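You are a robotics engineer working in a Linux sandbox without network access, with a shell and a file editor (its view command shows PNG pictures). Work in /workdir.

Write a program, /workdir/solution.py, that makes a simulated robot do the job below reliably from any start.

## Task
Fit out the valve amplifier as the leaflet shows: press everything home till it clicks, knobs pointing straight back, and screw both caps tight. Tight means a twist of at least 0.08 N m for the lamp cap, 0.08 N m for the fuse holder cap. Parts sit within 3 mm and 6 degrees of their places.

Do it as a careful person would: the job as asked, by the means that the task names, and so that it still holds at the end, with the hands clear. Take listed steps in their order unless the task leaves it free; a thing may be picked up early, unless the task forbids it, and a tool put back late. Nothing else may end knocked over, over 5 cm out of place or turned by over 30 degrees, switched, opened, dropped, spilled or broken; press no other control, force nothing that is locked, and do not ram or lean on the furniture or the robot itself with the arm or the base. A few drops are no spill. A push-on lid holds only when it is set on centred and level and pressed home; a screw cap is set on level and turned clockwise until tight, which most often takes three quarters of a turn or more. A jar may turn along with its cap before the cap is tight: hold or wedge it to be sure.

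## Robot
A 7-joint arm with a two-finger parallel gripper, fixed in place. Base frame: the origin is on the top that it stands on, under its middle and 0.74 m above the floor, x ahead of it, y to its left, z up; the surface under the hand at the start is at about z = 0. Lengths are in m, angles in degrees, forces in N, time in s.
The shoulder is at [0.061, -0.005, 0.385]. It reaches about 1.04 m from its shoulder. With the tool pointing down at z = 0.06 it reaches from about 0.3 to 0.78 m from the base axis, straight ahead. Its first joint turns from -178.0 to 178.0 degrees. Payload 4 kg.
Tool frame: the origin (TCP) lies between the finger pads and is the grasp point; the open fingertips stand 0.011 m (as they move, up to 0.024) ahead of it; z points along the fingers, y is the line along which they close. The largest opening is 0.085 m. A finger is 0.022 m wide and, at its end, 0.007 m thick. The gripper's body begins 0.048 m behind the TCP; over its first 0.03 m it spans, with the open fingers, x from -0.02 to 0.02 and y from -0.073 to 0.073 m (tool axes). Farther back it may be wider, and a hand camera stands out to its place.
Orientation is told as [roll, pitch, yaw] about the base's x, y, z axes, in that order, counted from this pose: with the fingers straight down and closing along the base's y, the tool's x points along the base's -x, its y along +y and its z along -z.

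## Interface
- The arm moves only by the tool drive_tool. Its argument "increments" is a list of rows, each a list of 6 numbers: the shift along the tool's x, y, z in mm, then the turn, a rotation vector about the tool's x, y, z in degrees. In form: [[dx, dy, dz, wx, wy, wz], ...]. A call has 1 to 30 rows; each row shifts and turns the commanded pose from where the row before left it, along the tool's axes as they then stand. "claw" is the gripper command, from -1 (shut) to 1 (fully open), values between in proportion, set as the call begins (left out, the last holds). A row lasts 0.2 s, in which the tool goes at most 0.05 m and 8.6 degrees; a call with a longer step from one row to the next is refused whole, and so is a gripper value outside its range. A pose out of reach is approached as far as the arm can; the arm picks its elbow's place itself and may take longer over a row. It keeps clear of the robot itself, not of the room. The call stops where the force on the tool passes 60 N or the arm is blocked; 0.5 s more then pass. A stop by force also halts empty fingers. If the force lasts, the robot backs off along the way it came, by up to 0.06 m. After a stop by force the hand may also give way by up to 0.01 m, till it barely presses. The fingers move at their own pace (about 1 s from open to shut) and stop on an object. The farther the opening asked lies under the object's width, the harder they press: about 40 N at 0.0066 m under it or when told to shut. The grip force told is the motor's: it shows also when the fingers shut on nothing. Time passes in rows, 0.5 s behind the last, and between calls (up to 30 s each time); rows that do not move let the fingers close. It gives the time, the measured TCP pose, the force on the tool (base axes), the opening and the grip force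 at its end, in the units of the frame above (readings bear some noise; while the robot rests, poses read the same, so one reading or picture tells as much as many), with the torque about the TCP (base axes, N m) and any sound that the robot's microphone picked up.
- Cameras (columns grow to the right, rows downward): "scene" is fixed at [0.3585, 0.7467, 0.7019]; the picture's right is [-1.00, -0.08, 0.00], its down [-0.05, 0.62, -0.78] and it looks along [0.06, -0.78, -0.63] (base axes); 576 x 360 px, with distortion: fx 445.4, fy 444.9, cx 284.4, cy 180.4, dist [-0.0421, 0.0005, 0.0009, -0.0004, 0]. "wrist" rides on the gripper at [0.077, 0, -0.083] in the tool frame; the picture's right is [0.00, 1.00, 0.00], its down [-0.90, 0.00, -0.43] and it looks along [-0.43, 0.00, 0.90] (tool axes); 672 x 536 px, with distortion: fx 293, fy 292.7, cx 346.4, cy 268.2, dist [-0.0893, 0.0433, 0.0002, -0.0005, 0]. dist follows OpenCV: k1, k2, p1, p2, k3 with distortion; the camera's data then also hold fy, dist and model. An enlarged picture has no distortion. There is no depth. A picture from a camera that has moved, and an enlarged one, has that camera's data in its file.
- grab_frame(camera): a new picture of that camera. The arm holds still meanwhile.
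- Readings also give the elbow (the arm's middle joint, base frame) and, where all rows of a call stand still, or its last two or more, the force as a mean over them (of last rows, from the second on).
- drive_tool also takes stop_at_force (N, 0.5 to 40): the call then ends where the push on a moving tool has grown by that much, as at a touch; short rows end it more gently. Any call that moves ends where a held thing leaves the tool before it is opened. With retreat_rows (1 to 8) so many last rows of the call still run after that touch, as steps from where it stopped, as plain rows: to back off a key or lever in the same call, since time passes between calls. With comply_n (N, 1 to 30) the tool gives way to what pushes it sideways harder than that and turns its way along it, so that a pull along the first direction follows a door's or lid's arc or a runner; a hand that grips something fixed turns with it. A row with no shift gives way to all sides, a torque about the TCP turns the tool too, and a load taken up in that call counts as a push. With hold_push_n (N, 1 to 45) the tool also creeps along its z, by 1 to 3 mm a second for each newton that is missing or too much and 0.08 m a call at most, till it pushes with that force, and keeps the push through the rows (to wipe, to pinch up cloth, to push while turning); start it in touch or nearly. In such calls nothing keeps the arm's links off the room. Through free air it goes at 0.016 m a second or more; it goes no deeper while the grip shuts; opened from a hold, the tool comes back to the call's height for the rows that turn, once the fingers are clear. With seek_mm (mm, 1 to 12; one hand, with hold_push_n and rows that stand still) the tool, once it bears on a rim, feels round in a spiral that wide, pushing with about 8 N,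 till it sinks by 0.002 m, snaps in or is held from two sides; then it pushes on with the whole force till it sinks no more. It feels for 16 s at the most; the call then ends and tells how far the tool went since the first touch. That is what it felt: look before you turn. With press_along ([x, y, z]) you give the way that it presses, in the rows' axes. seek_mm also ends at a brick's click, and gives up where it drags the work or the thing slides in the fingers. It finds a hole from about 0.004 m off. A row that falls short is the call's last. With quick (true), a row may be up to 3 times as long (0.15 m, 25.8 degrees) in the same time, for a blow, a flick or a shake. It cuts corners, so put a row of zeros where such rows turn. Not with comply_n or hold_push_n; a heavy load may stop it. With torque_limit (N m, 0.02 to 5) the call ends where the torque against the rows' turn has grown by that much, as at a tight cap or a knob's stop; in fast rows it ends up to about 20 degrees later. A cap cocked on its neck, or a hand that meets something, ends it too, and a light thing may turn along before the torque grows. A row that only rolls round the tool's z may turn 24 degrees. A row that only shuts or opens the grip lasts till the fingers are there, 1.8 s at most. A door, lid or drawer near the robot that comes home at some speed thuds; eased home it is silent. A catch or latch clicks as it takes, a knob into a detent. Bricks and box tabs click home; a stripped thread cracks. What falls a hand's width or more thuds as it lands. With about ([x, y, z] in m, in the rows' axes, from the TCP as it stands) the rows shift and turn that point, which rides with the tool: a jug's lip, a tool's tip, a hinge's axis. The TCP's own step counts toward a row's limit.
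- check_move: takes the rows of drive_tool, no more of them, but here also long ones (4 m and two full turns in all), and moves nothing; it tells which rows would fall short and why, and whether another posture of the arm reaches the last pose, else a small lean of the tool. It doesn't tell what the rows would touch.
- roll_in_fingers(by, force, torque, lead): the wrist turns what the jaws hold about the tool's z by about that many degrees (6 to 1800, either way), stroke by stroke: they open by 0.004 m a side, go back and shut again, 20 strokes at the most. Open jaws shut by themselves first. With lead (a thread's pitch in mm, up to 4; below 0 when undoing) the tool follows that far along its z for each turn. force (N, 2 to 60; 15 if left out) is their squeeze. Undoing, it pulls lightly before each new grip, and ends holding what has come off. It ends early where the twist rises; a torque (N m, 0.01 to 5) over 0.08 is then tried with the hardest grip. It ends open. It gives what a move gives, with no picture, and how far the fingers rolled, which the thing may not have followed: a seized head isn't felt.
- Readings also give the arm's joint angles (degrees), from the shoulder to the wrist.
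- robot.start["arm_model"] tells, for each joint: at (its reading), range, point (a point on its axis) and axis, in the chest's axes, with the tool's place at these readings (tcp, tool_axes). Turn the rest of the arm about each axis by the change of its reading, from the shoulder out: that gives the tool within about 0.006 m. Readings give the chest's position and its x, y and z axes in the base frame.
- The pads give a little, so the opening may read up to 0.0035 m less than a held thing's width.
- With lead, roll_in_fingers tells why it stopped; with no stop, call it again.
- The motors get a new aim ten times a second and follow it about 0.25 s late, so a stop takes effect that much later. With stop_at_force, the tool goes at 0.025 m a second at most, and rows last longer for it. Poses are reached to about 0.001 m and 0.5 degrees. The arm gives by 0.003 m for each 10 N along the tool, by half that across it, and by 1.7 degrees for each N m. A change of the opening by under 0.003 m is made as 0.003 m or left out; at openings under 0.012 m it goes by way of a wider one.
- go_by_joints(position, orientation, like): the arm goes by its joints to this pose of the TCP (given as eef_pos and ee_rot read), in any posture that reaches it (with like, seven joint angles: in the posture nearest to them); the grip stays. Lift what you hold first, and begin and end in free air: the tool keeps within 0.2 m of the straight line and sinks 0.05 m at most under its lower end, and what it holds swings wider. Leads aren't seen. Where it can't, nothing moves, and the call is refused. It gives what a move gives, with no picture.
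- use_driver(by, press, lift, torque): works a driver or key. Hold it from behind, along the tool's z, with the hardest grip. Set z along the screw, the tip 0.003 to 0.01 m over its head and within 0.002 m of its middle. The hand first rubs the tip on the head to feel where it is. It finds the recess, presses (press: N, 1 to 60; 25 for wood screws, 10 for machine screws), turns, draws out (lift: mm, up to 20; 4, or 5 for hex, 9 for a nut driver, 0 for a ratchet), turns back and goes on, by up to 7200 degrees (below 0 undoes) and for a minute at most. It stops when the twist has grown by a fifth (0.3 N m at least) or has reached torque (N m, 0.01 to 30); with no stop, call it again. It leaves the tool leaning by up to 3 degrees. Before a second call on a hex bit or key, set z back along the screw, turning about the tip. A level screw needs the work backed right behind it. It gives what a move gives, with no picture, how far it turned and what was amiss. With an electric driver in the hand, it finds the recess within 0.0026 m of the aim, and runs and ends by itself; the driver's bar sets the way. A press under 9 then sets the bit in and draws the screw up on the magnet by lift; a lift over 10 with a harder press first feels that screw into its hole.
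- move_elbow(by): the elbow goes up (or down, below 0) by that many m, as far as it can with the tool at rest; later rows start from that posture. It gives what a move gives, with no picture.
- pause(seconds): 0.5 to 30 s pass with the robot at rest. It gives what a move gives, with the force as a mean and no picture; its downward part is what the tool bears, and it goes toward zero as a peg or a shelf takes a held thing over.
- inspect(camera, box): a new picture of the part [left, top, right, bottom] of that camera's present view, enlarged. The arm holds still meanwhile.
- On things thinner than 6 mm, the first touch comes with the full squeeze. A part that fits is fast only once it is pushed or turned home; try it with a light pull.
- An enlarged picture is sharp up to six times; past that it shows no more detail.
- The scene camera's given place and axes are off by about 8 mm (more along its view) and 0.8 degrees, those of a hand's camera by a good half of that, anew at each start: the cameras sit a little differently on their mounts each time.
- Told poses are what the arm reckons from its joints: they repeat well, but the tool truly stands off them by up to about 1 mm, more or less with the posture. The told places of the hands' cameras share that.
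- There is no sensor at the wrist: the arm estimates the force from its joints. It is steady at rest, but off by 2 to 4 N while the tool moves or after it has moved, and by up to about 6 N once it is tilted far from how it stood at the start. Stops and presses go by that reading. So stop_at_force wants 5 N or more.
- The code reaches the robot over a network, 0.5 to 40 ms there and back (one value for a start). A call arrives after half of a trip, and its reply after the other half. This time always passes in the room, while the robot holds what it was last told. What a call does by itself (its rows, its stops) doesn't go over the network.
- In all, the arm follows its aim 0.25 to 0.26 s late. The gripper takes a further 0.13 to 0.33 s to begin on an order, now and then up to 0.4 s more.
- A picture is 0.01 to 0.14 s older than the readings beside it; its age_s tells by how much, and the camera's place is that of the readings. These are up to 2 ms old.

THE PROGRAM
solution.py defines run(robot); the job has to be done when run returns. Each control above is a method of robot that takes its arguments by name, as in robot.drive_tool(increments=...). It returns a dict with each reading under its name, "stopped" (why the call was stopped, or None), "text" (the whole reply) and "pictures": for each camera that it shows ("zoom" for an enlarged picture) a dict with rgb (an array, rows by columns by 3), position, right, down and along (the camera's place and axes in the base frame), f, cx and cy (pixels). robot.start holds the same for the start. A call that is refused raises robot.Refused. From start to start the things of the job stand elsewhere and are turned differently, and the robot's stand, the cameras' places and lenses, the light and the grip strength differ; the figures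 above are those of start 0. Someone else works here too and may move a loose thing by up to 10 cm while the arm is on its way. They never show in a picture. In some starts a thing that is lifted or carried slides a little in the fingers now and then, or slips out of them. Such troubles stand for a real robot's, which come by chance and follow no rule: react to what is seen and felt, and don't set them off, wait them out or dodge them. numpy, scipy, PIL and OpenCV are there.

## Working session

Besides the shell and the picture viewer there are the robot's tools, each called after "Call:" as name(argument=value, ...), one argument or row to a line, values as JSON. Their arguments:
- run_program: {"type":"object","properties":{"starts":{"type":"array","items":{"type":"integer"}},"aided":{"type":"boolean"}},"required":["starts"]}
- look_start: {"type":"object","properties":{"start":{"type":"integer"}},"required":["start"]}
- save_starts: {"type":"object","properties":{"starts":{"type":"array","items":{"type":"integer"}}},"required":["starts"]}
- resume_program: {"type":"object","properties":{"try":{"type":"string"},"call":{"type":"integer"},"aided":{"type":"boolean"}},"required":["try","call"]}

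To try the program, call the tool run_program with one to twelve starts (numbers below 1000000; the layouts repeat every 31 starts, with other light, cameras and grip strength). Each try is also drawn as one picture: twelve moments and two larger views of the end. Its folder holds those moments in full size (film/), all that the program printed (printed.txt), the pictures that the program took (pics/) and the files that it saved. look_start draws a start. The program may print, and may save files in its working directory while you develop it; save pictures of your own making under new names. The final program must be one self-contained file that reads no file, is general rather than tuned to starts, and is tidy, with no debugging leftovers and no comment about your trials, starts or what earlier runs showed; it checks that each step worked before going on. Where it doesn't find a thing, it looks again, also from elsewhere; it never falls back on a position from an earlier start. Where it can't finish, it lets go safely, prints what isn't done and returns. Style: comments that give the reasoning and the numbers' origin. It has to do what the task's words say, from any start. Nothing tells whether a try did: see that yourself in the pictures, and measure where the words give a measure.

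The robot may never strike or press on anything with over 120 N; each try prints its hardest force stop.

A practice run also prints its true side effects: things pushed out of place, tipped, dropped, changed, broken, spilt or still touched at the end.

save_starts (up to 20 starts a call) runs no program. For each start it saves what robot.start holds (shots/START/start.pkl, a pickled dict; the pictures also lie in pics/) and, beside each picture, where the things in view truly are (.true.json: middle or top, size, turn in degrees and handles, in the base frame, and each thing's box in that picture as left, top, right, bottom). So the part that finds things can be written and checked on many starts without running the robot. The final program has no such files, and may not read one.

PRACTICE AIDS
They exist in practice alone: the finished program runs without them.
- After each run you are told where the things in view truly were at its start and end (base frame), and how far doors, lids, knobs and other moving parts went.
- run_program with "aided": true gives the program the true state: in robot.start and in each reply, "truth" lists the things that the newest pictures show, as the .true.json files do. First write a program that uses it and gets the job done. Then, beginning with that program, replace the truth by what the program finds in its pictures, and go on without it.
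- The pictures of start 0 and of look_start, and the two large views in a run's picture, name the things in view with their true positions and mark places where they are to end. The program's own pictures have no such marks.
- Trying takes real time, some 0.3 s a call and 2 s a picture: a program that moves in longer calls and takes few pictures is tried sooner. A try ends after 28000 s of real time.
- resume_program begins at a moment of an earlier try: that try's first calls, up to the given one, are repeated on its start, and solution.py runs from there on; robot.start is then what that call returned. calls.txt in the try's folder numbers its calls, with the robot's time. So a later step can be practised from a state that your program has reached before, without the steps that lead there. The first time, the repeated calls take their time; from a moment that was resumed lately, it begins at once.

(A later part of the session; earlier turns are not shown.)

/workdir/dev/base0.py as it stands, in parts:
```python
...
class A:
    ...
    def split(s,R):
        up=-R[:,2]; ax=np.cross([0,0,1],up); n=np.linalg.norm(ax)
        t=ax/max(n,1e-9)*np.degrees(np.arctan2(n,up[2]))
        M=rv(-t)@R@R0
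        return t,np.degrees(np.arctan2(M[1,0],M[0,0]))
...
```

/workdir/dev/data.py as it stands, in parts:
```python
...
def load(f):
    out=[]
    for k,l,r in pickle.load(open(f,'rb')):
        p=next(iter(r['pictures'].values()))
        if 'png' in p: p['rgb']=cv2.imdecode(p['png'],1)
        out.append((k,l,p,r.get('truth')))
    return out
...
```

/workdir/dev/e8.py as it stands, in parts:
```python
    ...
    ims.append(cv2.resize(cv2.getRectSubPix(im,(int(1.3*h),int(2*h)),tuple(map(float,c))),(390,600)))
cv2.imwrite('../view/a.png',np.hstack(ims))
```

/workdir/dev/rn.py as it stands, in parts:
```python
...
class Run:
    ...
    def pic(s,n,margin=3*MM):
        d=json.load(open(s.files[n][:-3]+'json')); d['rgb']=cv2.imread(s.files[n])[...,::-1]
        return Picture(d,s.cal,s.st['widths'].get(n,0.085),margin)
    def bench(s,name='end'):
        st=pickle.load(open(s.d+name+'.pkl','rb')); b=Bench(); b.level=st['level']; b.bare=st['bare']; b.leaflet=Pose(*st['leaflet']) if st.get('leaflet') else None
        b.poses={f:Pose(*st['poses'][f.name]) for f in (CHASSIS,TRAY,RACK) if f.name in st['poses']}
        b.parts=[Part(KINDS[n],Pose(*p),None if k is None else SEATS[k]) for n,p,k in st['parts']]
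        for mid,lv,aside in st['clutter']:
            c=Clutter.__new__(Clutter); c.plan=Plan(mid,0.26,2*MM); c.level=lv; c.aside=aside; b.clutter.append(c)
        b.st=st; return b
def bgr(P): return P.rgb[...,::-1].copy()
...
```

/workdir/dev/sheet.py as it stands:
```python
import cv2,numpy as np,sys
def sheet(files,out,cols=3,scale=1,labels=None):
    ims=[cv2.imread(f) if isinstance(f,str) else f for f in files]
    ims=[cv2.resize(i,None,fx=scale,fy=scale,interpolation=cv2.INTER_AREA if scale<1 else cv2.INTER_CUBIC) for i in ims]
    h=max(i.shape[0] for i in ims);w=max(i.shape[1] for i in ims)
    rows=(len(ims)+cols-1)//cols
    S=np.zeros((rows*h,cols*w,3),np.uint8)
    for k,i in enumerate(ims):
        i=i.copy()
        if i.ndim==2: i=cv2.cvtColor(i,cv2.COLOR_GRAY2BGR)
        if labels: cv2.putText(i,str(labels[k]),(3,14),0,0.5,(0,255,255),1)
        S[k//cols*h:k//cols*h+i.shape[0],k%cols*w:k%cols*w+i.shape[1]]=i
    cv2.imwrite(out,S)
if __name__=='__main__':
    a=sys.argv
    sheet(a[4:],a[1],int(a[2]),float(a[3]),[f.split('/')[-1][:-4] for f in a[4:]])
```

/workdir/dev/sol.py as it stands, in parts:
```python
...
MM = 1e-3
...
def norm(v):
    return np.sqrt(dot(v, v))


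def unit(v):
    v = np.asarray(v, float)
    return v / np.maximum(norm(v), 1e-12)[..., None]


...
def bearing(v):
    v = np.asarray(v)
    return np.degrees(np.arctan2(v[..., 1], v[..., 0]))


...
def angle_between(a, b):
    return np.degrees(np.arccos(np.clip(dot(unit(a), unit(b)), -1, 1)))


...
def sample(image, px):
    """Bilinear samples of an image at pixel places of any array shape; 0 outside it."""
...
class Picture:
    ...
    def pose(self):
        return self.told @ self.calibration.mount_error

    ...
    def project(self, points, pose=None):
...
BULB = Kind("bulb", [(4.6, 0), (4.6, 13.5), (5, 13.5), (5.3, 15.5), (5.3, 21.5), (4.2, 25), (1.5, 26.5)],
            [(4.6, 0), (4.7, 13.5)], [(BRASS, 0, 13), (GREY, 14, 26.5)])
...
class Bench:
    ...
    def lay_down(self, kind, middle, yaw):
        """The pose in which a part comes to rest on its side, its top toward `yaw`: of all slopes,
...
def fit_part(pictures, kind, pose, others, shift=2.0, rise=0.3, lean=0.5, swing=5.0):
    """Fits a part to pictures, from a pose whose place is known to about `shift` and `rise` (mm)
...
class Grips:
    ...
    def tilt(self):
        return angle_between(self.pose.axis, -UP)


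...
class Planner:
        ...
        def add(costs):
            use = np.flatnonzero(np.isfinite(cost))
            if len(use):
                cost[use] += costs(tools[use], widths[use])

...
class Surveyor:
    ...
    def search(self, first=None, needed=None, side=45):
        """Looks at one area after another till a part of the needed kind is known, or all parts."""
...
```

```bash
cd /workdir; sed -n '/^295 /,/^301 /p;/^339 /,/^344 /p' runs/022_start22/log.txt | cut -c1-250; echo; sed -n '/^293 /,/^297 /p;/^376 /,/^380 /p;/^419 /,/^423 /p' runs/022_start28/log.txt | cut -c1-200; echo; sed -n '/^279 /,/^312 /p' runs/022_start9/log.txt | cut -c1-180; python3 dev/rn.py 4 0.55 22:22 294 301 22:9 281 287 312 345 22:2 271 22:5 292
```

```text
295 drive incre=6 stop_=7.0 t 417.4 [173.9, -279.1, 46.6] [0, 0, 84] F [-0.2, 0.3, -1.9] Tz 0.18 w 5.9 0 q [-68, 47, 0, 134, -3, -1, -24]  
296 drive incre=2 stop_=7.0 t 418.3 [172.7, -279.5, 40.0] [0, 0, 84] F [0.0, 0.0, -2.4] Tz 0.03 w 5.9 0 q [-69, 48, 0, 134, -3, -2, -24]  
297 drive incre=2 stop_=7.0 t 419.2 [173.7, -278.5, 35.0] [0, 0, 85] F [1.1, -0.1, -1.9] Tz 0.21 w 5.9 0 q [-68, 50, 0, 134, -3, -4, -24]  
298 drive incre=6 hold_=6.0 t 421.0 [173.6, -278.2, 31.9] [0, 0, 85] F [0.8, 1.1, 6.5] Tz 0.02 w 6.7 2 q [-68, 50, 0, 134, -3, -5, -24]  
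299 drive incre=3 hold_=6.0 t 422.4 [172.1, -292.7, 34.2] [0, 0, 85] F [1.5, 1.0, 3.6] Tz 0.07 w 5.2 0 q [-70, 50, 0, 132, -2, -2, -23]  stopped in row 3: the force on the tool passed its limit at 60 N (the 
   # STOP stopped in row 3: the force on the tool passed its limit at 60 N (the readings are from after the stop); the c
300 drive incre=4 t 423.7 [172.3, -291.1, 73.1] [0, 0, 85] F [0.9, -0.7, -0.7] Tz -0.03 w 5.9 0 q [-70, 42, 0, 133, -2, 5, -23]  
301 inspect
339 drive incre=2 stop_=7.0 t 492.5 [182.1, -285.5, 39.9] [0, 0, -98] F [0.6, 0.8, 0.4] Tz 0.03 w 5.2 0 q [-67, 48, 0, 133, 6, -1, 143]  
340 drive incre=2 stop_=7.0 t 493.4 [182.4, -285.8, 35.5] [0, 0, -98] F [0.5, 0.6, -0.2] Tz 0.1 w 5.2 0 q [-66, 49, 0, 132, 6, -1, 142]  
341 drive incre=6 hold_=6.0 t 495.1 [182.2, -285.5, 32.5] [0, 0, -98] F [-0.5, -0.1, 5.9] Tz 0.12 w 5.6 2 q [-66, 50, 1, 132, 6, -2, 142]  
342 drive incre=7 hold_=6.0 t 497.0 [168.3, -309.5, 32.6] [0, 1, -98] F [2.8, 2.4, 5.4] Tz 0.05 w 4.8 2 q [-72, 50, -1, 128, 9, 2, 144]  
343 drive incre=4 t 498.4 [167.0, -310.7, 69.9] [0, 0, -98] F [1.2, 1.2, -1.0] Tz -0.02 w 5.2 0 q [-72, 43, -2, 129, 10, 8, 143]  
344 inspect

293 drive incre=2 stop_=7.0 t 432.1 [299.9, -227.1, 37.4] [7, -15, 180] F [0.1, -0.7, 0.4] Tz 0.02 w 5.5 0 q [-25, 52, 8, 121, 24, 18, 8]  
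294 drive incre=6 hold_=6.0 t 433.8 [299.9, -226.8, 33.7] [7, -15, 180] F [-0.8, 0.6, 5.6] Tz 0.06 w 5.5 0 q [-25, 52, 8, 121, 24, 18, 8]  
295 drive incre=20 hold_=6.0 t 438.4 [202.0, -227.6, 33.0] [7, -15, 180] F [3.3, 1.7, 5.6] Tz 0.03 w 6.0 1 q [-27, 54, 19, 136, 29, -1, 11]  
296 drive incre=5 t 439.9 [200.3, -221.6, 71.1] [7, -15, 180] F [0.0, 0.4, -0.5] Tz 0.08 w 5.5 0 q [-28, 46, 17, 138, 30, 5, 12]  
297 inspect
376 drive incre=2 stop_=7.0 t 553.0 [171.1, -218.8, 36.3] [7, 0, -11] F [0.4, 1.5, 0.4] Tz 0.22 w 6.7 0 q [-72, 50, -5, 138, -10, -3, -113]  
377 drive incre=6 hold_=6.0 t 555.4 [170.6, -220.3, 32.6] [7, 0, -11] F [1.0, 2.3, 10.0] Tz 0.23 w 1.2 8 q [-73, 51, -6, 138, -9, -4, -113]  
378 drive incre=5 hold_=6.0 t 556.9 [146.4, -215.3, 31.0] [7, 0, -11] F [0.5, 2.0, 2.0] Tz 0.13 w 6.0 1 q [-76, 52, -5, 141, -7, -7, -110]  
379 drive incre=5 t 558.4 [145.9, -219.6, 71.2] [7, 0, -11] F [-0.5, 1.4, -1.2] Tz -0.01 w 6.0 0 q [-76, 43, -4, 141, -8, 2, -110]  
380 inspect
419 drive incre=2 stop_=7.0 t 616.0 [173.4, -215.7, 36.1] [-7, 0, 165] F [1.1, 0.9, -0.3] Tz 0.2 w 6.0 0 q [-72, 51, -6, 139, -8, -3, 61]  
420 drive incre=6 hold_=6.0 t 617.7 [173.4, -215.5, 31.2] [-7, 0, 165] F [0.5, 0.9, 5.6] Tz 0.06 w 6.5 1 q [-72, 52, -6, 138, -7, -4, 61]  
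421 drive incre=6 hold_=6.0 t 619.4 [145.0, -215.9, 31.2] [-7, 0, 165] F [3.4, 1.6, 5.6] Tz 0.13 w 6.5 2 q [-78, 52, -5, 140, -4, -6, 63]  
422 drive incre=5 t 620.9 [142.2, -220.6, 69.2] [-7, 0, 165] F [0.1, 0.9, -1.0] Tz 0.08 w 6.0 0 q [-78, 44, -5, 140, -4, 2, 63]  
423 inspect

279 drive incre=28 t 415.5 [218.7, 53.0, 163.3] [0, -30, -123] F [0.3, 0.7, 1.1] Tz -0.1 w 10.5 47 q [23, 35, -18, 133, 25, 46, -6]  
280 drive incre=2 t 416.4 [218.1, 51.8, 114.5] [0, -30, -124] F [0.0, 0.5, 1.4] Tz 0.09 w 10.5 47 q [27, 44, -13, 134, 30, 37, -12]  
281 inspect
   #  held 73/60 d (0.8 1.7 -0.0) a3.2  TAKEN 
282 grab_frame
   #  refit s0.79 (-0.6 -0.8 0.1) 0.03
283 drive incre=2 t 417.5 [217.6, 50.6, 108.4] [0, -32, -123] F [0.7, 0.0, 0.8] Tz -0.17 w 10.5 47 q [28, 46, -13, 132, 30, 38, -12]  
284 drive incre=2 t 418.4 [218.9, 51.1, 103.3] [0, -32, -124] F [0.6, -0.3, 0.6] Tz -0.12 w 10.5 47 q [28, 46, -12, 132, 31, 38, -12]  
285 drive incre=4 stop_=7.0 t 419.6 [217.8, 51.0, 100.5] [0, -32, -124] F [1.2, 0.0, 0.9] Tz -0.35 w 10.5 47 q [28, 47, -12, 132, 31, 37, -13]  stopped in row 4: the force on the t
286 drive incre=3 t 420.7 [218.1, 51.1, 111.7] [0, -32, -124] F [1.8, 0.4, 0.2] Tz -0.47 w 10.5 47 q [27, 45, -13, 132, 30, 39, -12]  
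287 inspect
   #  held 76/55 d (0.4 1.1 -0.1) a2.3  TAKEN 
288 drive incre=1 t 421.5 [218.1, 51.0, 108.2] [0, -33, -124] F [1.6, -0.1, 0.7] Tz -0.33 w 10.5 47 q [28, 46, -13, 131, 30, 40, -12]  
289 drive incre=2 t 422.4 [218.4, 51.4, 103.3] [0, -33, -124] F [0.6, 0.2, 2.0] Tz -0.13 w 10.5 47 q [28, 47, -12, 131, 30, 39, -12]  
290 drive incre=4 stop_=7.0 t 423.6 [217.9, 51.1, 99.7] [0, -33, -124] F [-0.2, 0.2, 1.3] Tz -0.18 w 10.5 46 q [28, 48, -12, 131, 30, 38, -12]  stopped in row 3: the force on the t
291 drive incre=3 t 424.7 [218.1, 51.2, 111.7] [0, -33, -124] F [0.1, -0.5, 1.4] Tz -0.19 w 10.5 47 q [28, 46, -13, 131, 29, 40, -12]  
292 inspect
   #  held 73/53 d (0.2 0.5 0.0) a1.5  TAKEN 
293 drive incre=2 t 425.7 [217.4, 49.6, 107.7] [0, -34, -124] F [0.3, 0.0, 0.7] Tz -0.26 w 10.5 47 q [28, 47, -13, 131, 29, 41, -11]  
294 drive incre=2 t 426.6 [217.1, 50.7, 102.7] [0, -34, -123] F [-0.7, 0.3, 0.6] Tz 0.02 w 10.5 47 q [28, 48, -12, 131, 30, 40, -12]  
295 drive incre=4 stop_=7.0 t 427.9 [216.9, 49.7, 98.8] [0, -34, -123] F [0.3, -0.8, 1.1] Tz -0.21 w 10.5 47 q [29, 49, -12, 131, 30, 39, -12]  stopped in row 4: the force on the t
296 drive incre=3 t 429.2 [217.6, 49.8, 111.6] [0, -34, -123] F [-0.7, 0.5, 1.2] Tz -0.21 w 10.5 46 q [28, 46, -13, 131, 29, 42, -11]  
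297 inspect
   #  held 74/53 d (0.2 0.6 -0.1) a1.3  TAKEN 
298 drive incre=2 t 430.3 [219.6, 52.9, 107.2] [0, -35, -123] F [-0.4, 0.5, 1.3] Tz -0.13 w 10.5 47 q [28, 48, -13, 129, 29, 42, -11]  
299 drive incre=2 t 431.2 [219.2, 53.3, 102.3] [0, -35, -124] F [0.0, 1.1, 1.2] Tz 0.06 w 10.5 47 q [29, 48, -12, 129, 29, 41, -12]  
300 drive incre=4 stop_=7.0 t 432.4 [219.3, 52.2, 99.7] [0, -35, -124] F [-0.9, 1.7, 1.4] Tz 0.18 w 10.5 47 q [29, 49, -12, 129, 29, 41, -12]  stopped in row 3: the force on the to
301 drive incre=3 t 433.5 [219.3, 52.0, 111.3] [0, -35, -124] F [-1.3, 1.3, 0.8] Tz -0.19 w 10.5 46 q [28, 47, -13, 130, 28, 43, -11]  
302 inspect
   #  held 74/56 d (0.5 0.4 0.3) a1.4  TAKEN 
303 drive incre=2 t 434.5 [216.3, 49.2, 107.0] [0, -36, -124] F [-0.4, 2.5, 1.0] Tz -0.09 w 10.5 46 q [29, 48, -12, 129, 29, 42, -12]  
304 drive incre=2 t 435.4 [217.2, 49.2, 102.1] [0, -36, -123] F [-0.9, 1.6, 0.9] Tz 0.01 w 10.5 46 q [29, 49, -12, 129, 29, 42, -11]  
305 drive incre=4 stop_=7.0 t 437.0 [216.1, 48.0, 93.1] [0, -36, -123] F [0.1, 1.9, 1.4] Tz 0.0 w 10.5 47 q [29, 50, -12, 129, 30, 40, -12]  stopped in row 4: the force on the tool
306 drive incre=4 t 438.3 [216.4, 48.1, 111.0] [0, -36, -124] F [0.2, 1.7, 2.1] Tz -0.11 w 10.5 47 q [28, 47, -13, 130, 28, 43, -11]  
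307 inspect
   #  held 75/60 d (0.2 0.6 -0.2) a1.5  TAKEN 
308 drive incre=3 t 439.5 [220.9, 54.2, 107.0] [0, -37, -123] F [1.4, 1.4, 1.5] Tz -0.18 w 10.5 47 q [29, 49, -13, 127, 28, 45, -10]  
309 drive incre=2 t 440.4 [220.1, 54.7, 102.3] [0, -36, -123] F [0.7, 1.8, 1.2] Tz -0.07 w 10.5 47 q [29, 49, -12, 128, 28, 44, -11]  
310 drive incre=4 stop_=7.0 t 441.4 [219.6, 54.2, 99.4] [0, -37, -123] F [0.4, 1.6, 2.7] Tz -0.05 w 10.5 47 q [29, 50, -12, 128, 28, 43, -11]  stopped in row 3: the force on the to
311 drive incre=3 t 442.5 [220.4, 54.4, 110.9] [0, -36, -124] F [1.1, 1.1, 1.4] Tz -0.44 w 10.5 47 q [28, 48, -13, 128, 27, 45, -10]  
312 inspect
```

View /workdir/view/a.png

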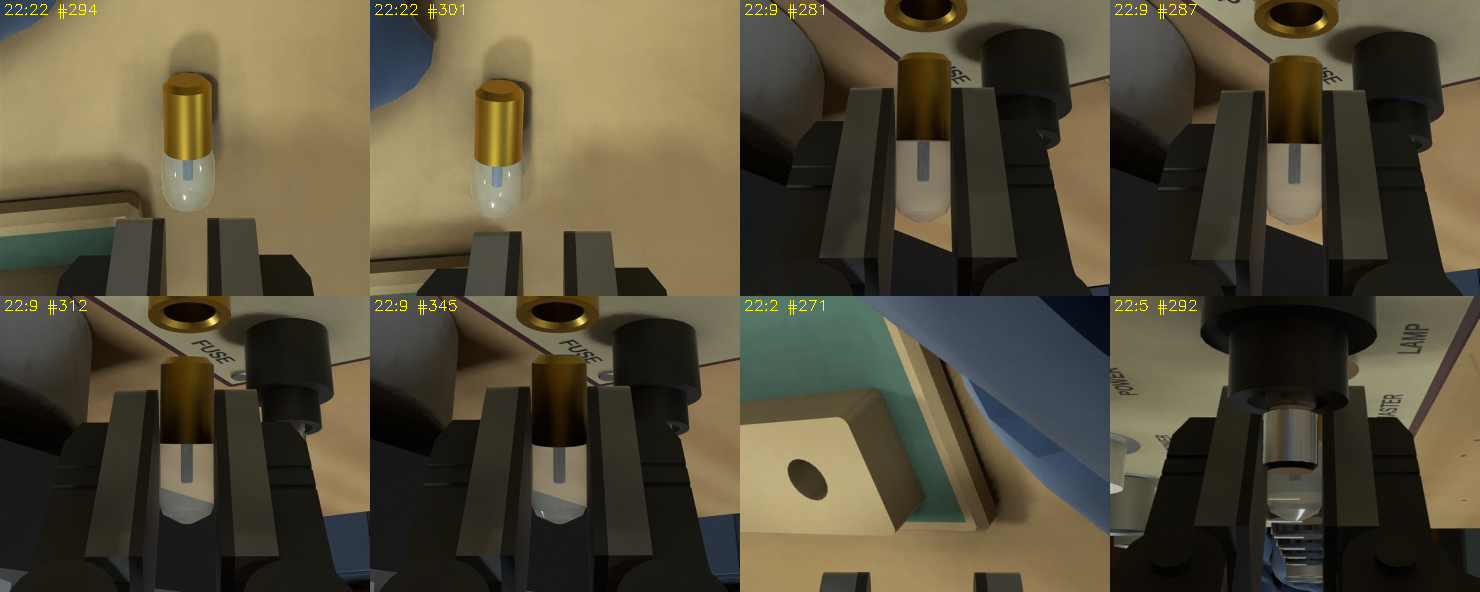

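```bash
cd /workdir; cat > dev/e6.py <<'E'
from rn import *
def prof(run,n,kind,snap,others):
    R=Run(run); b=R.bench(snap); P=R.pic(n); Ps=[R.pic(c) for c in others]
    part=min([p for p in b.parts if p.kind is kind],key=lambda p:norm(P.project(p.middle)-P.size/2))
    part=fit_part([P],kind,b.lay_down(kind,part.middle,bearing(part.pose.axis)),[],rise=0.1,lean=0.2).part
    print(angle_between(P.pose.pos-part.middle,part.pose.axis),norm(P.pose.pos-part.middle),part.middle)
    side=unit(np.cross(part.pose.axis,P.pose.pos-part.middle))
    s=20
    z,r=np.meshgrid(np.arange(-4,kind.length+5,1/s),np.arange(-8,8,1/s))
    im=sample(bgr(P),P.project(part.pose.pos+(z[...,None]*part.pose.axis+r[...,None]*side)*MM)).copy()
    im=np.clip(im*1.1,0,255).astype(np.uint8)
    for zz in range(0,int(kind.length)+5,2):
        cv2.putText(im,str(zz),((zz+4)*s-8,20),0,0.4,(0,0,255))
        for rr in range(-6,7): cv2.circle(im,((zz+4)*s,(rr+8)*s),1,(0,0,255),-1)
    return im
L=[prof('22:28',445,BULB,'p0441',()),prof('22:28',482,BULB,'p0478',()),prof('22:28',290,BULB,'p0285',()),prof('22:22',294,BULB,'p0289',())]
cv2.imwrite('../view/a.png',np.vstack([np.hstack(L[:2]),np.hstack(L[2:])]))
E
cd dev; python3 e6.py
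```

```text
76.34262102117012 0.16655402960568247 [ 0.0317196  -0.39210171  0.00581412]
83.03106042833033 0.16668932396441358 [ 0.03834994 -0.38175669  0.00581115]
124.49118602265817 0.15434357781202193 [ 0.29352276 -0.22972823  0.00581329]
116.76624771904474 0.17194591043885726 [ 0.17499211 -0.27504856  0.00527863]
```

View /workdir/view/a.png

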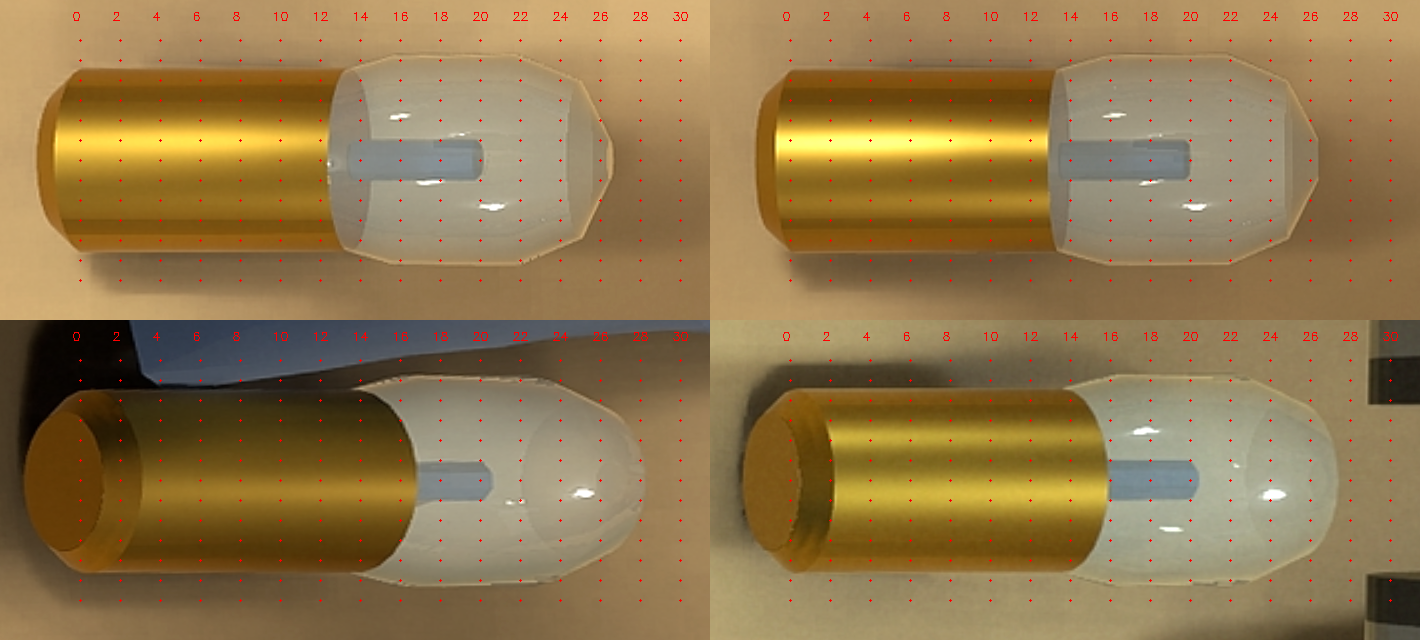

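```bash
cd /workdir; python3 - <<'E'
import glob,json,pickle,collections
seen=collections.defaultdict(set)
for f in glob.glob('shots/*/pics/*.true.json')+glob.glob('shots/*/*.true.json'):
    d=json.load(open(f))
    for t in (d if isinstance(d,list) else d.get('things',d.get('truth',[]))):
        if any(k in t['name'] for k in('bulb','fuse','lamp')): seen[t['name']].add((tuple(t['size']),(t.get('centre') or t.get('middle'))[2],t.get('tilt')))
for f in glob.glob('runs/02*/end.pkl'):
    for T in pickle.load(open(f,'rb'))['truths'].values():
        for t in T:
            if any(k in t['name'] for k in('bulb','fuse','lamp')): seen[t['name']].add((tuple(t['size']),t['centre'][2],t.get('tilt')))
for k,v in seen.items(): print(k,sorted(v,key=str)[:14])
E
grep -h "glance bulb" runs/02[012]*/ev.txt | grep "z[5-9][0-9]\.\|z[6-9]\.. " | cut -c1-90 | sort -k9 | awk 'NR%3==0' | head -20
```

```text
lamp cap [((0.023, 0.023, 0.03), 0.023, 0)]
mains fuse [((0.006, 0.006, 0.032), 0.024, 0), ((0.006, 0.006, 0.032), 0.068, 0), ((0.006, 0.006, 0.032), 0.074, 0), ((0.006, 0.006, 0.032), 0.074, 1), ((0.006, 0.006, 0.032), 0.074, 2), ((0.006, 0.006, 0.032), 0.077, 1), ((0.006, 0.006, 0.032), 0.077, 2), ((0.006, 0.006, 0.032), 0.078, 1), ((0.006, 0.006, 0.032), 0.105, 1), ((0.006, 0.006, 0.032), 0.105, 2), ((0.006, 0.006, 0.032), 0.105, 3), ((0.006, 0.006, 0.032), 0.106, 2), ((0.006, 0.006, 0.032), 0.106, 3), ((0.006, 0.006, 0.032), 0.107, 1)]
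pilot bulb [((0.011, 0.011, 0.028), 0.005, 88), ((0.011, 0.011, 0.028), 0.013, 88), ((0.011, 0.011, 0.028), 0.066, 0)]
356 t557  glance bulb 99/66 d (0.4 -0.1 -0.0) a0.1 z53.0   
290 t418  glance bulb 75/88 d (0.8 4.5 -0.0) a2.5 z6.1   
270 t405  glance bulb 86/42 d (-1.0 1.0 0.0) a0.0 z7.8   
276 t396  glance bulb 99/13 d (-0.5 -0.8 0.2) a0.0 z52.1   
288 t402  glance bulb 95/30 d (-0.0 -0.1 0.3) a0.0 z51.7   
277 t390  glance bulb 98/31 d (0.2 -0.3 0.3) a0.3 z53.0   
321 t489  glance bulb 98/27 d (-0.1 0.1 0.4) a0.0 z52.3   
311 t477  glance bulb 87/50 d (-0.6 -0.7 0.4) a0.2 z53.7   
482 t675  glance bulb 98/20 d (-0.2 0.2 0.5) a0.0 z52.6   
376 t541  glance bulb 97/42 d (-0.4 -0.2 0.5) a0.1 z54.1   
304 t479  glance bulb 82/33 d (-0.1 0.4 0.7) a0.0 z52.2   
368 t576  glance bulb 98/37 d (-0.2 -0.2 0.8) a0.0 z52.5   
387 t554  glance bulb 99/35 d (-0.3 0.0 0.9) a0.0 z53.2   
```

```bash
cd /workdir; for d in runs/022_start*; do python3 - $d <<'E'
import sys,re
L=open(sys.argv[1]+'/log.txt').read().split('\n'); out=[]
for i,l in enumerate(L):
    if m:=re.search(r'stroke tilt(\d+) sweep(\d+)',l):
        j=next(k for k in range(i,len(L)) if 'screwed' in L[k] or 'TROUBLE' in L[k]); n=sum('claw' in x for x in L[i:j])//2
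        g=next(x for x in L[j:] if 'glance' in x)
        out.append('t%s s%s n%d =%d %s'%(m[1],m[2],n,n*int(m[2]),re.search(r'\d+/\d+ .* z\S+',g)[0]))
print(sys.argv[1][-8:],' | '.join(out))
E
done; grep -h "NOCROSS\|STOP\|HEARD" runs/022_*/ev.txt | cut -c1-150 | grep -v "sank and" | head -20; sed -n '/seat 14 /,/seat 16 /p' runs/022_start22/ev.txt | cut -c1-150;  sed -n '/seat 13 /,/seat 15 /p' runs/022_start17/ev.txt | cut -c1-150
```

```text
2_start0 t23 s105 n13 =1365 95/51 d (1.1 -0.5 -1.2) a0.3 z67.8 | t22 s105 n12 =1260 78/38 d (1.2 -0.2 -0.8) a0.1 z58.2
2_start1 t23 s90 n15 =1350 92/58 d (-0.3 -0.6 -0.6) a0.3 z67.5 | t22 s105 n16 =1680 77/35 d (0.4 0.0 -0.1) a0.1 z58.1
_start17 t22 s105 n13 =1365 92/50 d (0.1 -0.3 -0.7) a0.3 z67.7 | t22 s105 n13 =1365 82/35 d (0.4 -0.3 -0.5) a0.0 z58.0
2_start2 t23 s90 n14 =1260 93/58 d (0.3 0.2 -0.5) a0.3 z67.8 | t22 s90 n12 =1080 78/32 d (0.3 -0.1 -0.1) a0.0 z58.3
_start22 t31 s105 n13 =1365 90/43 d (0.9 0.1 -0.5) a0.3 z68.2 | t22 s105 n13 =1365 71/36 d (0.5 0.1 -0.4) a0.1 z58.4
_start28 
2_start5 t1 s105 n13 =1365 96/94 d (0.2 0.1 -0.3) a0.2 z68.0 | t0 s105 n13 =1365 75/68 d (0.4 0.1 -0.2) a0.2 z58.2
2_start9 t31 s105 n17 =1785 93/46 d (0.6 0.1 -0.7) a0.3 z68.0 | t22 s75 n17 =1275 77/35 d (0.5 0.2 -0.6) a0.1 z58.2
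250 t372  NOCROSS (45.8 -249.8 99.0) tilt21 [-92.  43.   5. 124.  -9.  34.   0.] [ -48.   66.  -76.  133. -115.  -70.  120.]
250 t372  NOCROSS (45.8 -249.8 99.0) tilt21 [-96.  43.   0. 124.  -4.  34.  -6.] [ -48.   66.  -76.  133. -115.  -70.  120.]
724 t1143  NOCROSS (429.6 20.0 173.2) tilt52 [-28.  57. -11.  89. -23.  78. -28.] [-109.   56.    1.  134.   80.  -38.   18.]
724 t1143  NOCROSS (429.6 20.0 173.2) tilt52 [-21.  56.   0.  89. -30.  81. -21.] [-109.   56.    1.  134.   80.  -38.   18.]
756 t1210  NOCROSS (369.3 11.5 163.4) tilt68 [ 55.  67. -11. 141.  84.  73. -31.] [ -4.  74. -86. 145.  80. 115.  -4.]
759 t1212  NOCROSS (369.3 11.5 163.4) tilt68 [ 60.  66.  -5. 142.  84.  67. -30.] [ -5.  70. -86. 145.  80. 112.  -3.]
264 t400  NOCROSS (210.6 -213.2 76.1) tilt2 [ -56.   42.    0.  143. -173.    7. -160.] [ 11.  30.  -7. 139.   6.  29.  -6.]
264 t400  NOCROSS (210.6 -213.2 76.1) tilt2 [ -56.   42.    0.  143. -173.    7. -160.] [ 11.  30.  -7. 139.   6.  29.  -6.]
266 t408  NOCROSS (210.6 -213.2 76.1) tilt2 [ -56.   42.    0.  143. -173.    7. -160.] [-52.  15.   3.  98.  -1.  67.   1.]
187 t285 HEARD pop
299 t422 STOP stopped in row 3: the force on the tool passed its limit at 60 N (the readings are from after the stop); the c
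660 t1027  NOCROSS (263.8 219.2 129.5) tilt52 [ 88.  55. -11. 136.  79.  58. 165.] [ 83.  86.  -7.  26.  18. 104.  16.]
698 t1100  NOCROSS (361.0 -90.5 81.6) tilt22 [  1.  45.  -5. 135. -91. -26.  -1.] [ 60.  34.   7. 114.  -7.  33.  11.]
698 t1100  NOCROSS (361.0 -90.5 81.6) tilt22 [  1.  45.  -5. 135. -91. -26.  -1.] [ 60.  34.   7. 114.  -7.  33.  11.]
700 t1108  NOCROSS (361.0 -90.5 81.6) tilt22 [  1.  45.  -5. 135. -91. -26.  -1.] [-16.  15.   1.  98.  -0.  67.   1.]
702 t1112  NOCROSS (361.6 -102.5 81.6) tilt22 [ -1.  45.  -5. 135. -89. -26.  -0.] [-16.  15.   1.  98.  -0.  67.   1.]
702 t1112  NOCROSS (361.6 -102.5 81.6) tilt22 [ -1.  45.  -5. 135. -89. -26.  -0.] [-16.  15.   1.  98.  -0.  67.   1.]
703 t1114  NOCROSS (361.6 -102.5 81.6) tilt22 [ -1.  45.  -5. 135. -89. -26.  -0.] [-17.  15.   2.  98.  -1.  67.   1.]
336 t496 STOP stopped in row 9: the force on the tool passed its limit at 60 N (the readings are from after the stop); the c
577 t830 STOP stopped in row 2: the held thing left the tool; the commanded pose is now the measured one
697 t1099 == seat 14 shield
697 t1099 PLAN shield (361 -108 22) LY93/90 c4.2 a68 h40 tilt22 -> seat cpu1
698 t1100  NOCROSS (361.0 -90.5 81.6) tilt22 [  1.  45.  -5. 135. -91. -26.  -1.] [ 60.  34.   7. 114.  -7.  33.  11.]
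698 t1100  NOCROSS (361.0 -90.5 81.6) tilt22 [  1.  45.  -5. 135. -91. -26.  -1.] [ 60.  34.   7. 114.  -7.  33.  11.]
700 t1108  NOCROSS (361.0 -90.5 81.6) tilt22 [  1.  45.  -5. 135. -91. -26.  -1.] [-16.  15.   1.  98.  -0.  67.   1.]
700 t1108 TROUBLE the arm did not arrive
701 t1110 PLAN shield (361 -108 22) LY93/90 c4.8 a68 h28 tilt22 -> seat cpu1
702 t1112  NOCROSS (361.6 -102.5 81.6) tilt22 [ -1.  45.  -5. 135. -89. -26.  -0.] [-16.  15.   1.  98.  -0.  67.   1.]
702 t1112  NOCROSS (361.6 -102.5 81.6) tilt22 [ -1.  45.  -5. 135. -89. -26.  -0.] [-16.  15.   1.  98.  -0.  67.   1.]
703 t1114  NOCROSS (361.6 -102.5 81.6) tilt22 [ -1.  45.  -5. 135. -89. -26.  -0.] [-17.  15.   2.  98.  -1.  67.   1.]
703 t1114 TROUBLE the arm did not arrive
704 t1116 PLAN shield (517 -195 13) LY98/90 c4.2 a90 h36 tilt0 -> lay cpu1
708 t1122  glance shield 81/80 d (1.0 0.3 -0.0) a0.1 z13.4  T(1.8 0.3 -0.4)/90 
712 t1128  grip w28.1/29.0 f43 off (-0.1 -0.9 -0.6)
717 t1135  held 81/74 d (0.9 0.3 -1.3) a0.7  TAKEN T(2.1 0.1 -1.6)/90
722 t1140  glance shield 85/82 d (-1.0 -0.0 -0.1) a0.1 z13.4  T(0.8 0.2 -0.6)/90 
722 t1140 PLAN shield (478 -299 13) LY30/90 c1.9 a37 h24 tilt53 -> seat cpu1
727 t1148  glance shield 89/85 d (-0.4 0.4 -0.2) a0.3 z13.2  T(0.5 0.5 -0.7)/90 
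731 t1153  grip w28.5/29.0 f43 off (0.6 0.4 -0.4)
737 t1166  held 85/73 d (-0.1 0.8 -0.4) a0.5  TAKEN T(0.7 0.2 -0.5)/0
738 t1166  refit s0.62 (0.2 0.7 0.0) 0.12
744 t1176  inserted foot (-0.4 0.0 52.0) clicks 1
747 t1179  glance shield 94/17 d (-0.8 -0.1 -0.9) a0.0 z51.4  T(-0.5 0.7 -0.6)/0 
747 t1179 == seat 15 shield
747 t1179 PLAN shield (361 -108 22) LY93/90 c4.1 a90 h36 tilt0 -> lay cpu1
752 t1188  glance shield 68/93 d (-2.5 -0.8 0.0) a0.2 z22.7  T(1.5 -0.1 0.6)/90 
756 t1193  grip w27.8/29.0 f43 off (-0.3 0.8 -0.3)
761 t1204  held 88/60 d (-0.8 -1.2 -2.2) a0.9  TAKEN T(0.6 -0.5 -1.4)/90
766 t1210  glance shield 80/79 d (-0.6 0.5 -0.3) a0.6 z12.6  T(0.4 -0.2 -1.0)/90 
766 t1210 PLAN shield (479 -239 12) LY-89/89 c2.4 a37 h32 tilt52 -> seat cpu0
770 t1215  glance shield 80/85 d (0.6 1.0 0.1) a0.3 z12.7  T(0.9 0.7 -1.0)/90 
774 t1220  grip w28.1/29.0 f43 off (0.7 0.5 0.6)
778 t1229  held 87/81 d (0.6 0.5 -0.5) a0.5  TAKEN T(0.2 1.2 -0.2)/1
779 t1229  refit s0.67 (0.3 0.1 -0.0) -0.06
785 t1254  held 90/83 d (1.4 -0.6 0.7) a1.8  TAKEN T(0.7 1.4 -0.1)/2
791 t1264  inserted foot (-1.0 0.6 52.1) clicks 1
794 t1268  glance shield 87/21 d (-0.7 0.7 -0.6) a0.0 z51.7  T(0.5 1.6 -0.3)/0 
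794 t1268 == seat 16 power valve
690 t1081 == seat 13 shield
690 t1081 PLAN shield (107 -395 21) LY-30/90 c2.6 a37 h48 tilt55 -> seat cpu1
696 t1100  glance shield 82/96 d (-0.1 0.9 -0.0) a0.2 z21.7  T(0.2 1.4 -0.5)/91 
700 t1105  grip w28.8/29.0 f45 off (0.3 0.1 0.3)
706 t1119  held 83/41 d (-1.0 0.2 -0.5) a0.2  TAKEN T(-1.4 1.1 -0.6)/0
707 t1119  refit s0.64 (-0.5 -0.1 -0.0) 0.02
713 t1129  inserted foot (0.3 -0.7 52.4) clicks 0
716 t1131  glance shield 50/22 d (-0.4 -0.4 0.1) a0.6 z61.9  T(-0.9 1.3 7.9)/0 
728 t1150  top press True
729 t1150  glance shield 95/93 d (0.3 -0.1 -1.2) a0.5 z51.0  T(0.1 1.6 -1.0)/0 
729 t1150 == seat 14 shield
729 t1150 PLAN shield (184 -351 20) LY-67/104 c4.0 a60 h36 tilt44 -> seat cpu1
733 t1158  glance shield 14/21 d (-1.3 -0.3 -0.0) a2.2 z27.9   FAIL
733 t1158 TROUBLE the shield is not where it should be
752 t1177 study (184.8 -351.5) missing {'shield': 1}
762 t1193 examine shield (216 -392 13) LY-66/90 77/88 ok T(-0.0 0.7 -0.0)/90
762 t1193 PLAN shield (216 -392 13) LY-66/90 c2.7 a45 h44 tilt45 -> seat cpu0
766 t1203  glance shield 89/30 d (-0.5 1.0 -0.0) a0.1 z13.8  T(-0.6 1.7 -0.1)/90 
770 t1208  grip w27.9/29.0 f45 off (0.7 -0.5 -0.8)
776 t1220  held 83/83 d (-0.1 0.8 -0.8) a0.2  TAKEN T(0.4 2.0 -1.7)/1
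777 t1220  refit s0.71 (0.8 0.6 -0.0) 0.03
781 t1231 STOP stopped in row 2: it sank and bears again, or is held from two sides; the commanded pose is now the measured o
784 t1235  inserted foot (-0.1 0.3 52.1) clicks 0
787 t1237  glance shield 72/88 d (-0.4 -0.5 -0.4) a0.3 z61.4  T(0.3 1.0 7.4)/0 
801 t1263  top press True
802 t1263  glance shield 96/94 d (-0.6 -0.3 -1.6) a0.3 z50.5  T(0.0 1.2 -1.5)/0 
802 t1263 == seat 15 shield
```

```bash
cd /workdir; ls; wc -l src/*.py
```

```text
build.sh
dev
pics
runs
shots
solution.py
src
start0
view
   167 src/10_geometry.py
   126 src/20_robot.py
   122 src/25_pictures.py
   182 src/30_things.py
   165 src/35_parts.py
   245 src/40_vision.py
   117 src/50_arm.py
    90 src/55_bench.py
   266 src/57_finding.py
   137 src/60_motion.py
   348 src/65_grips.py
   222 src/70_survey.py
   321 src/80_handling.py
   126 src/90_job.py
  2634 total
```

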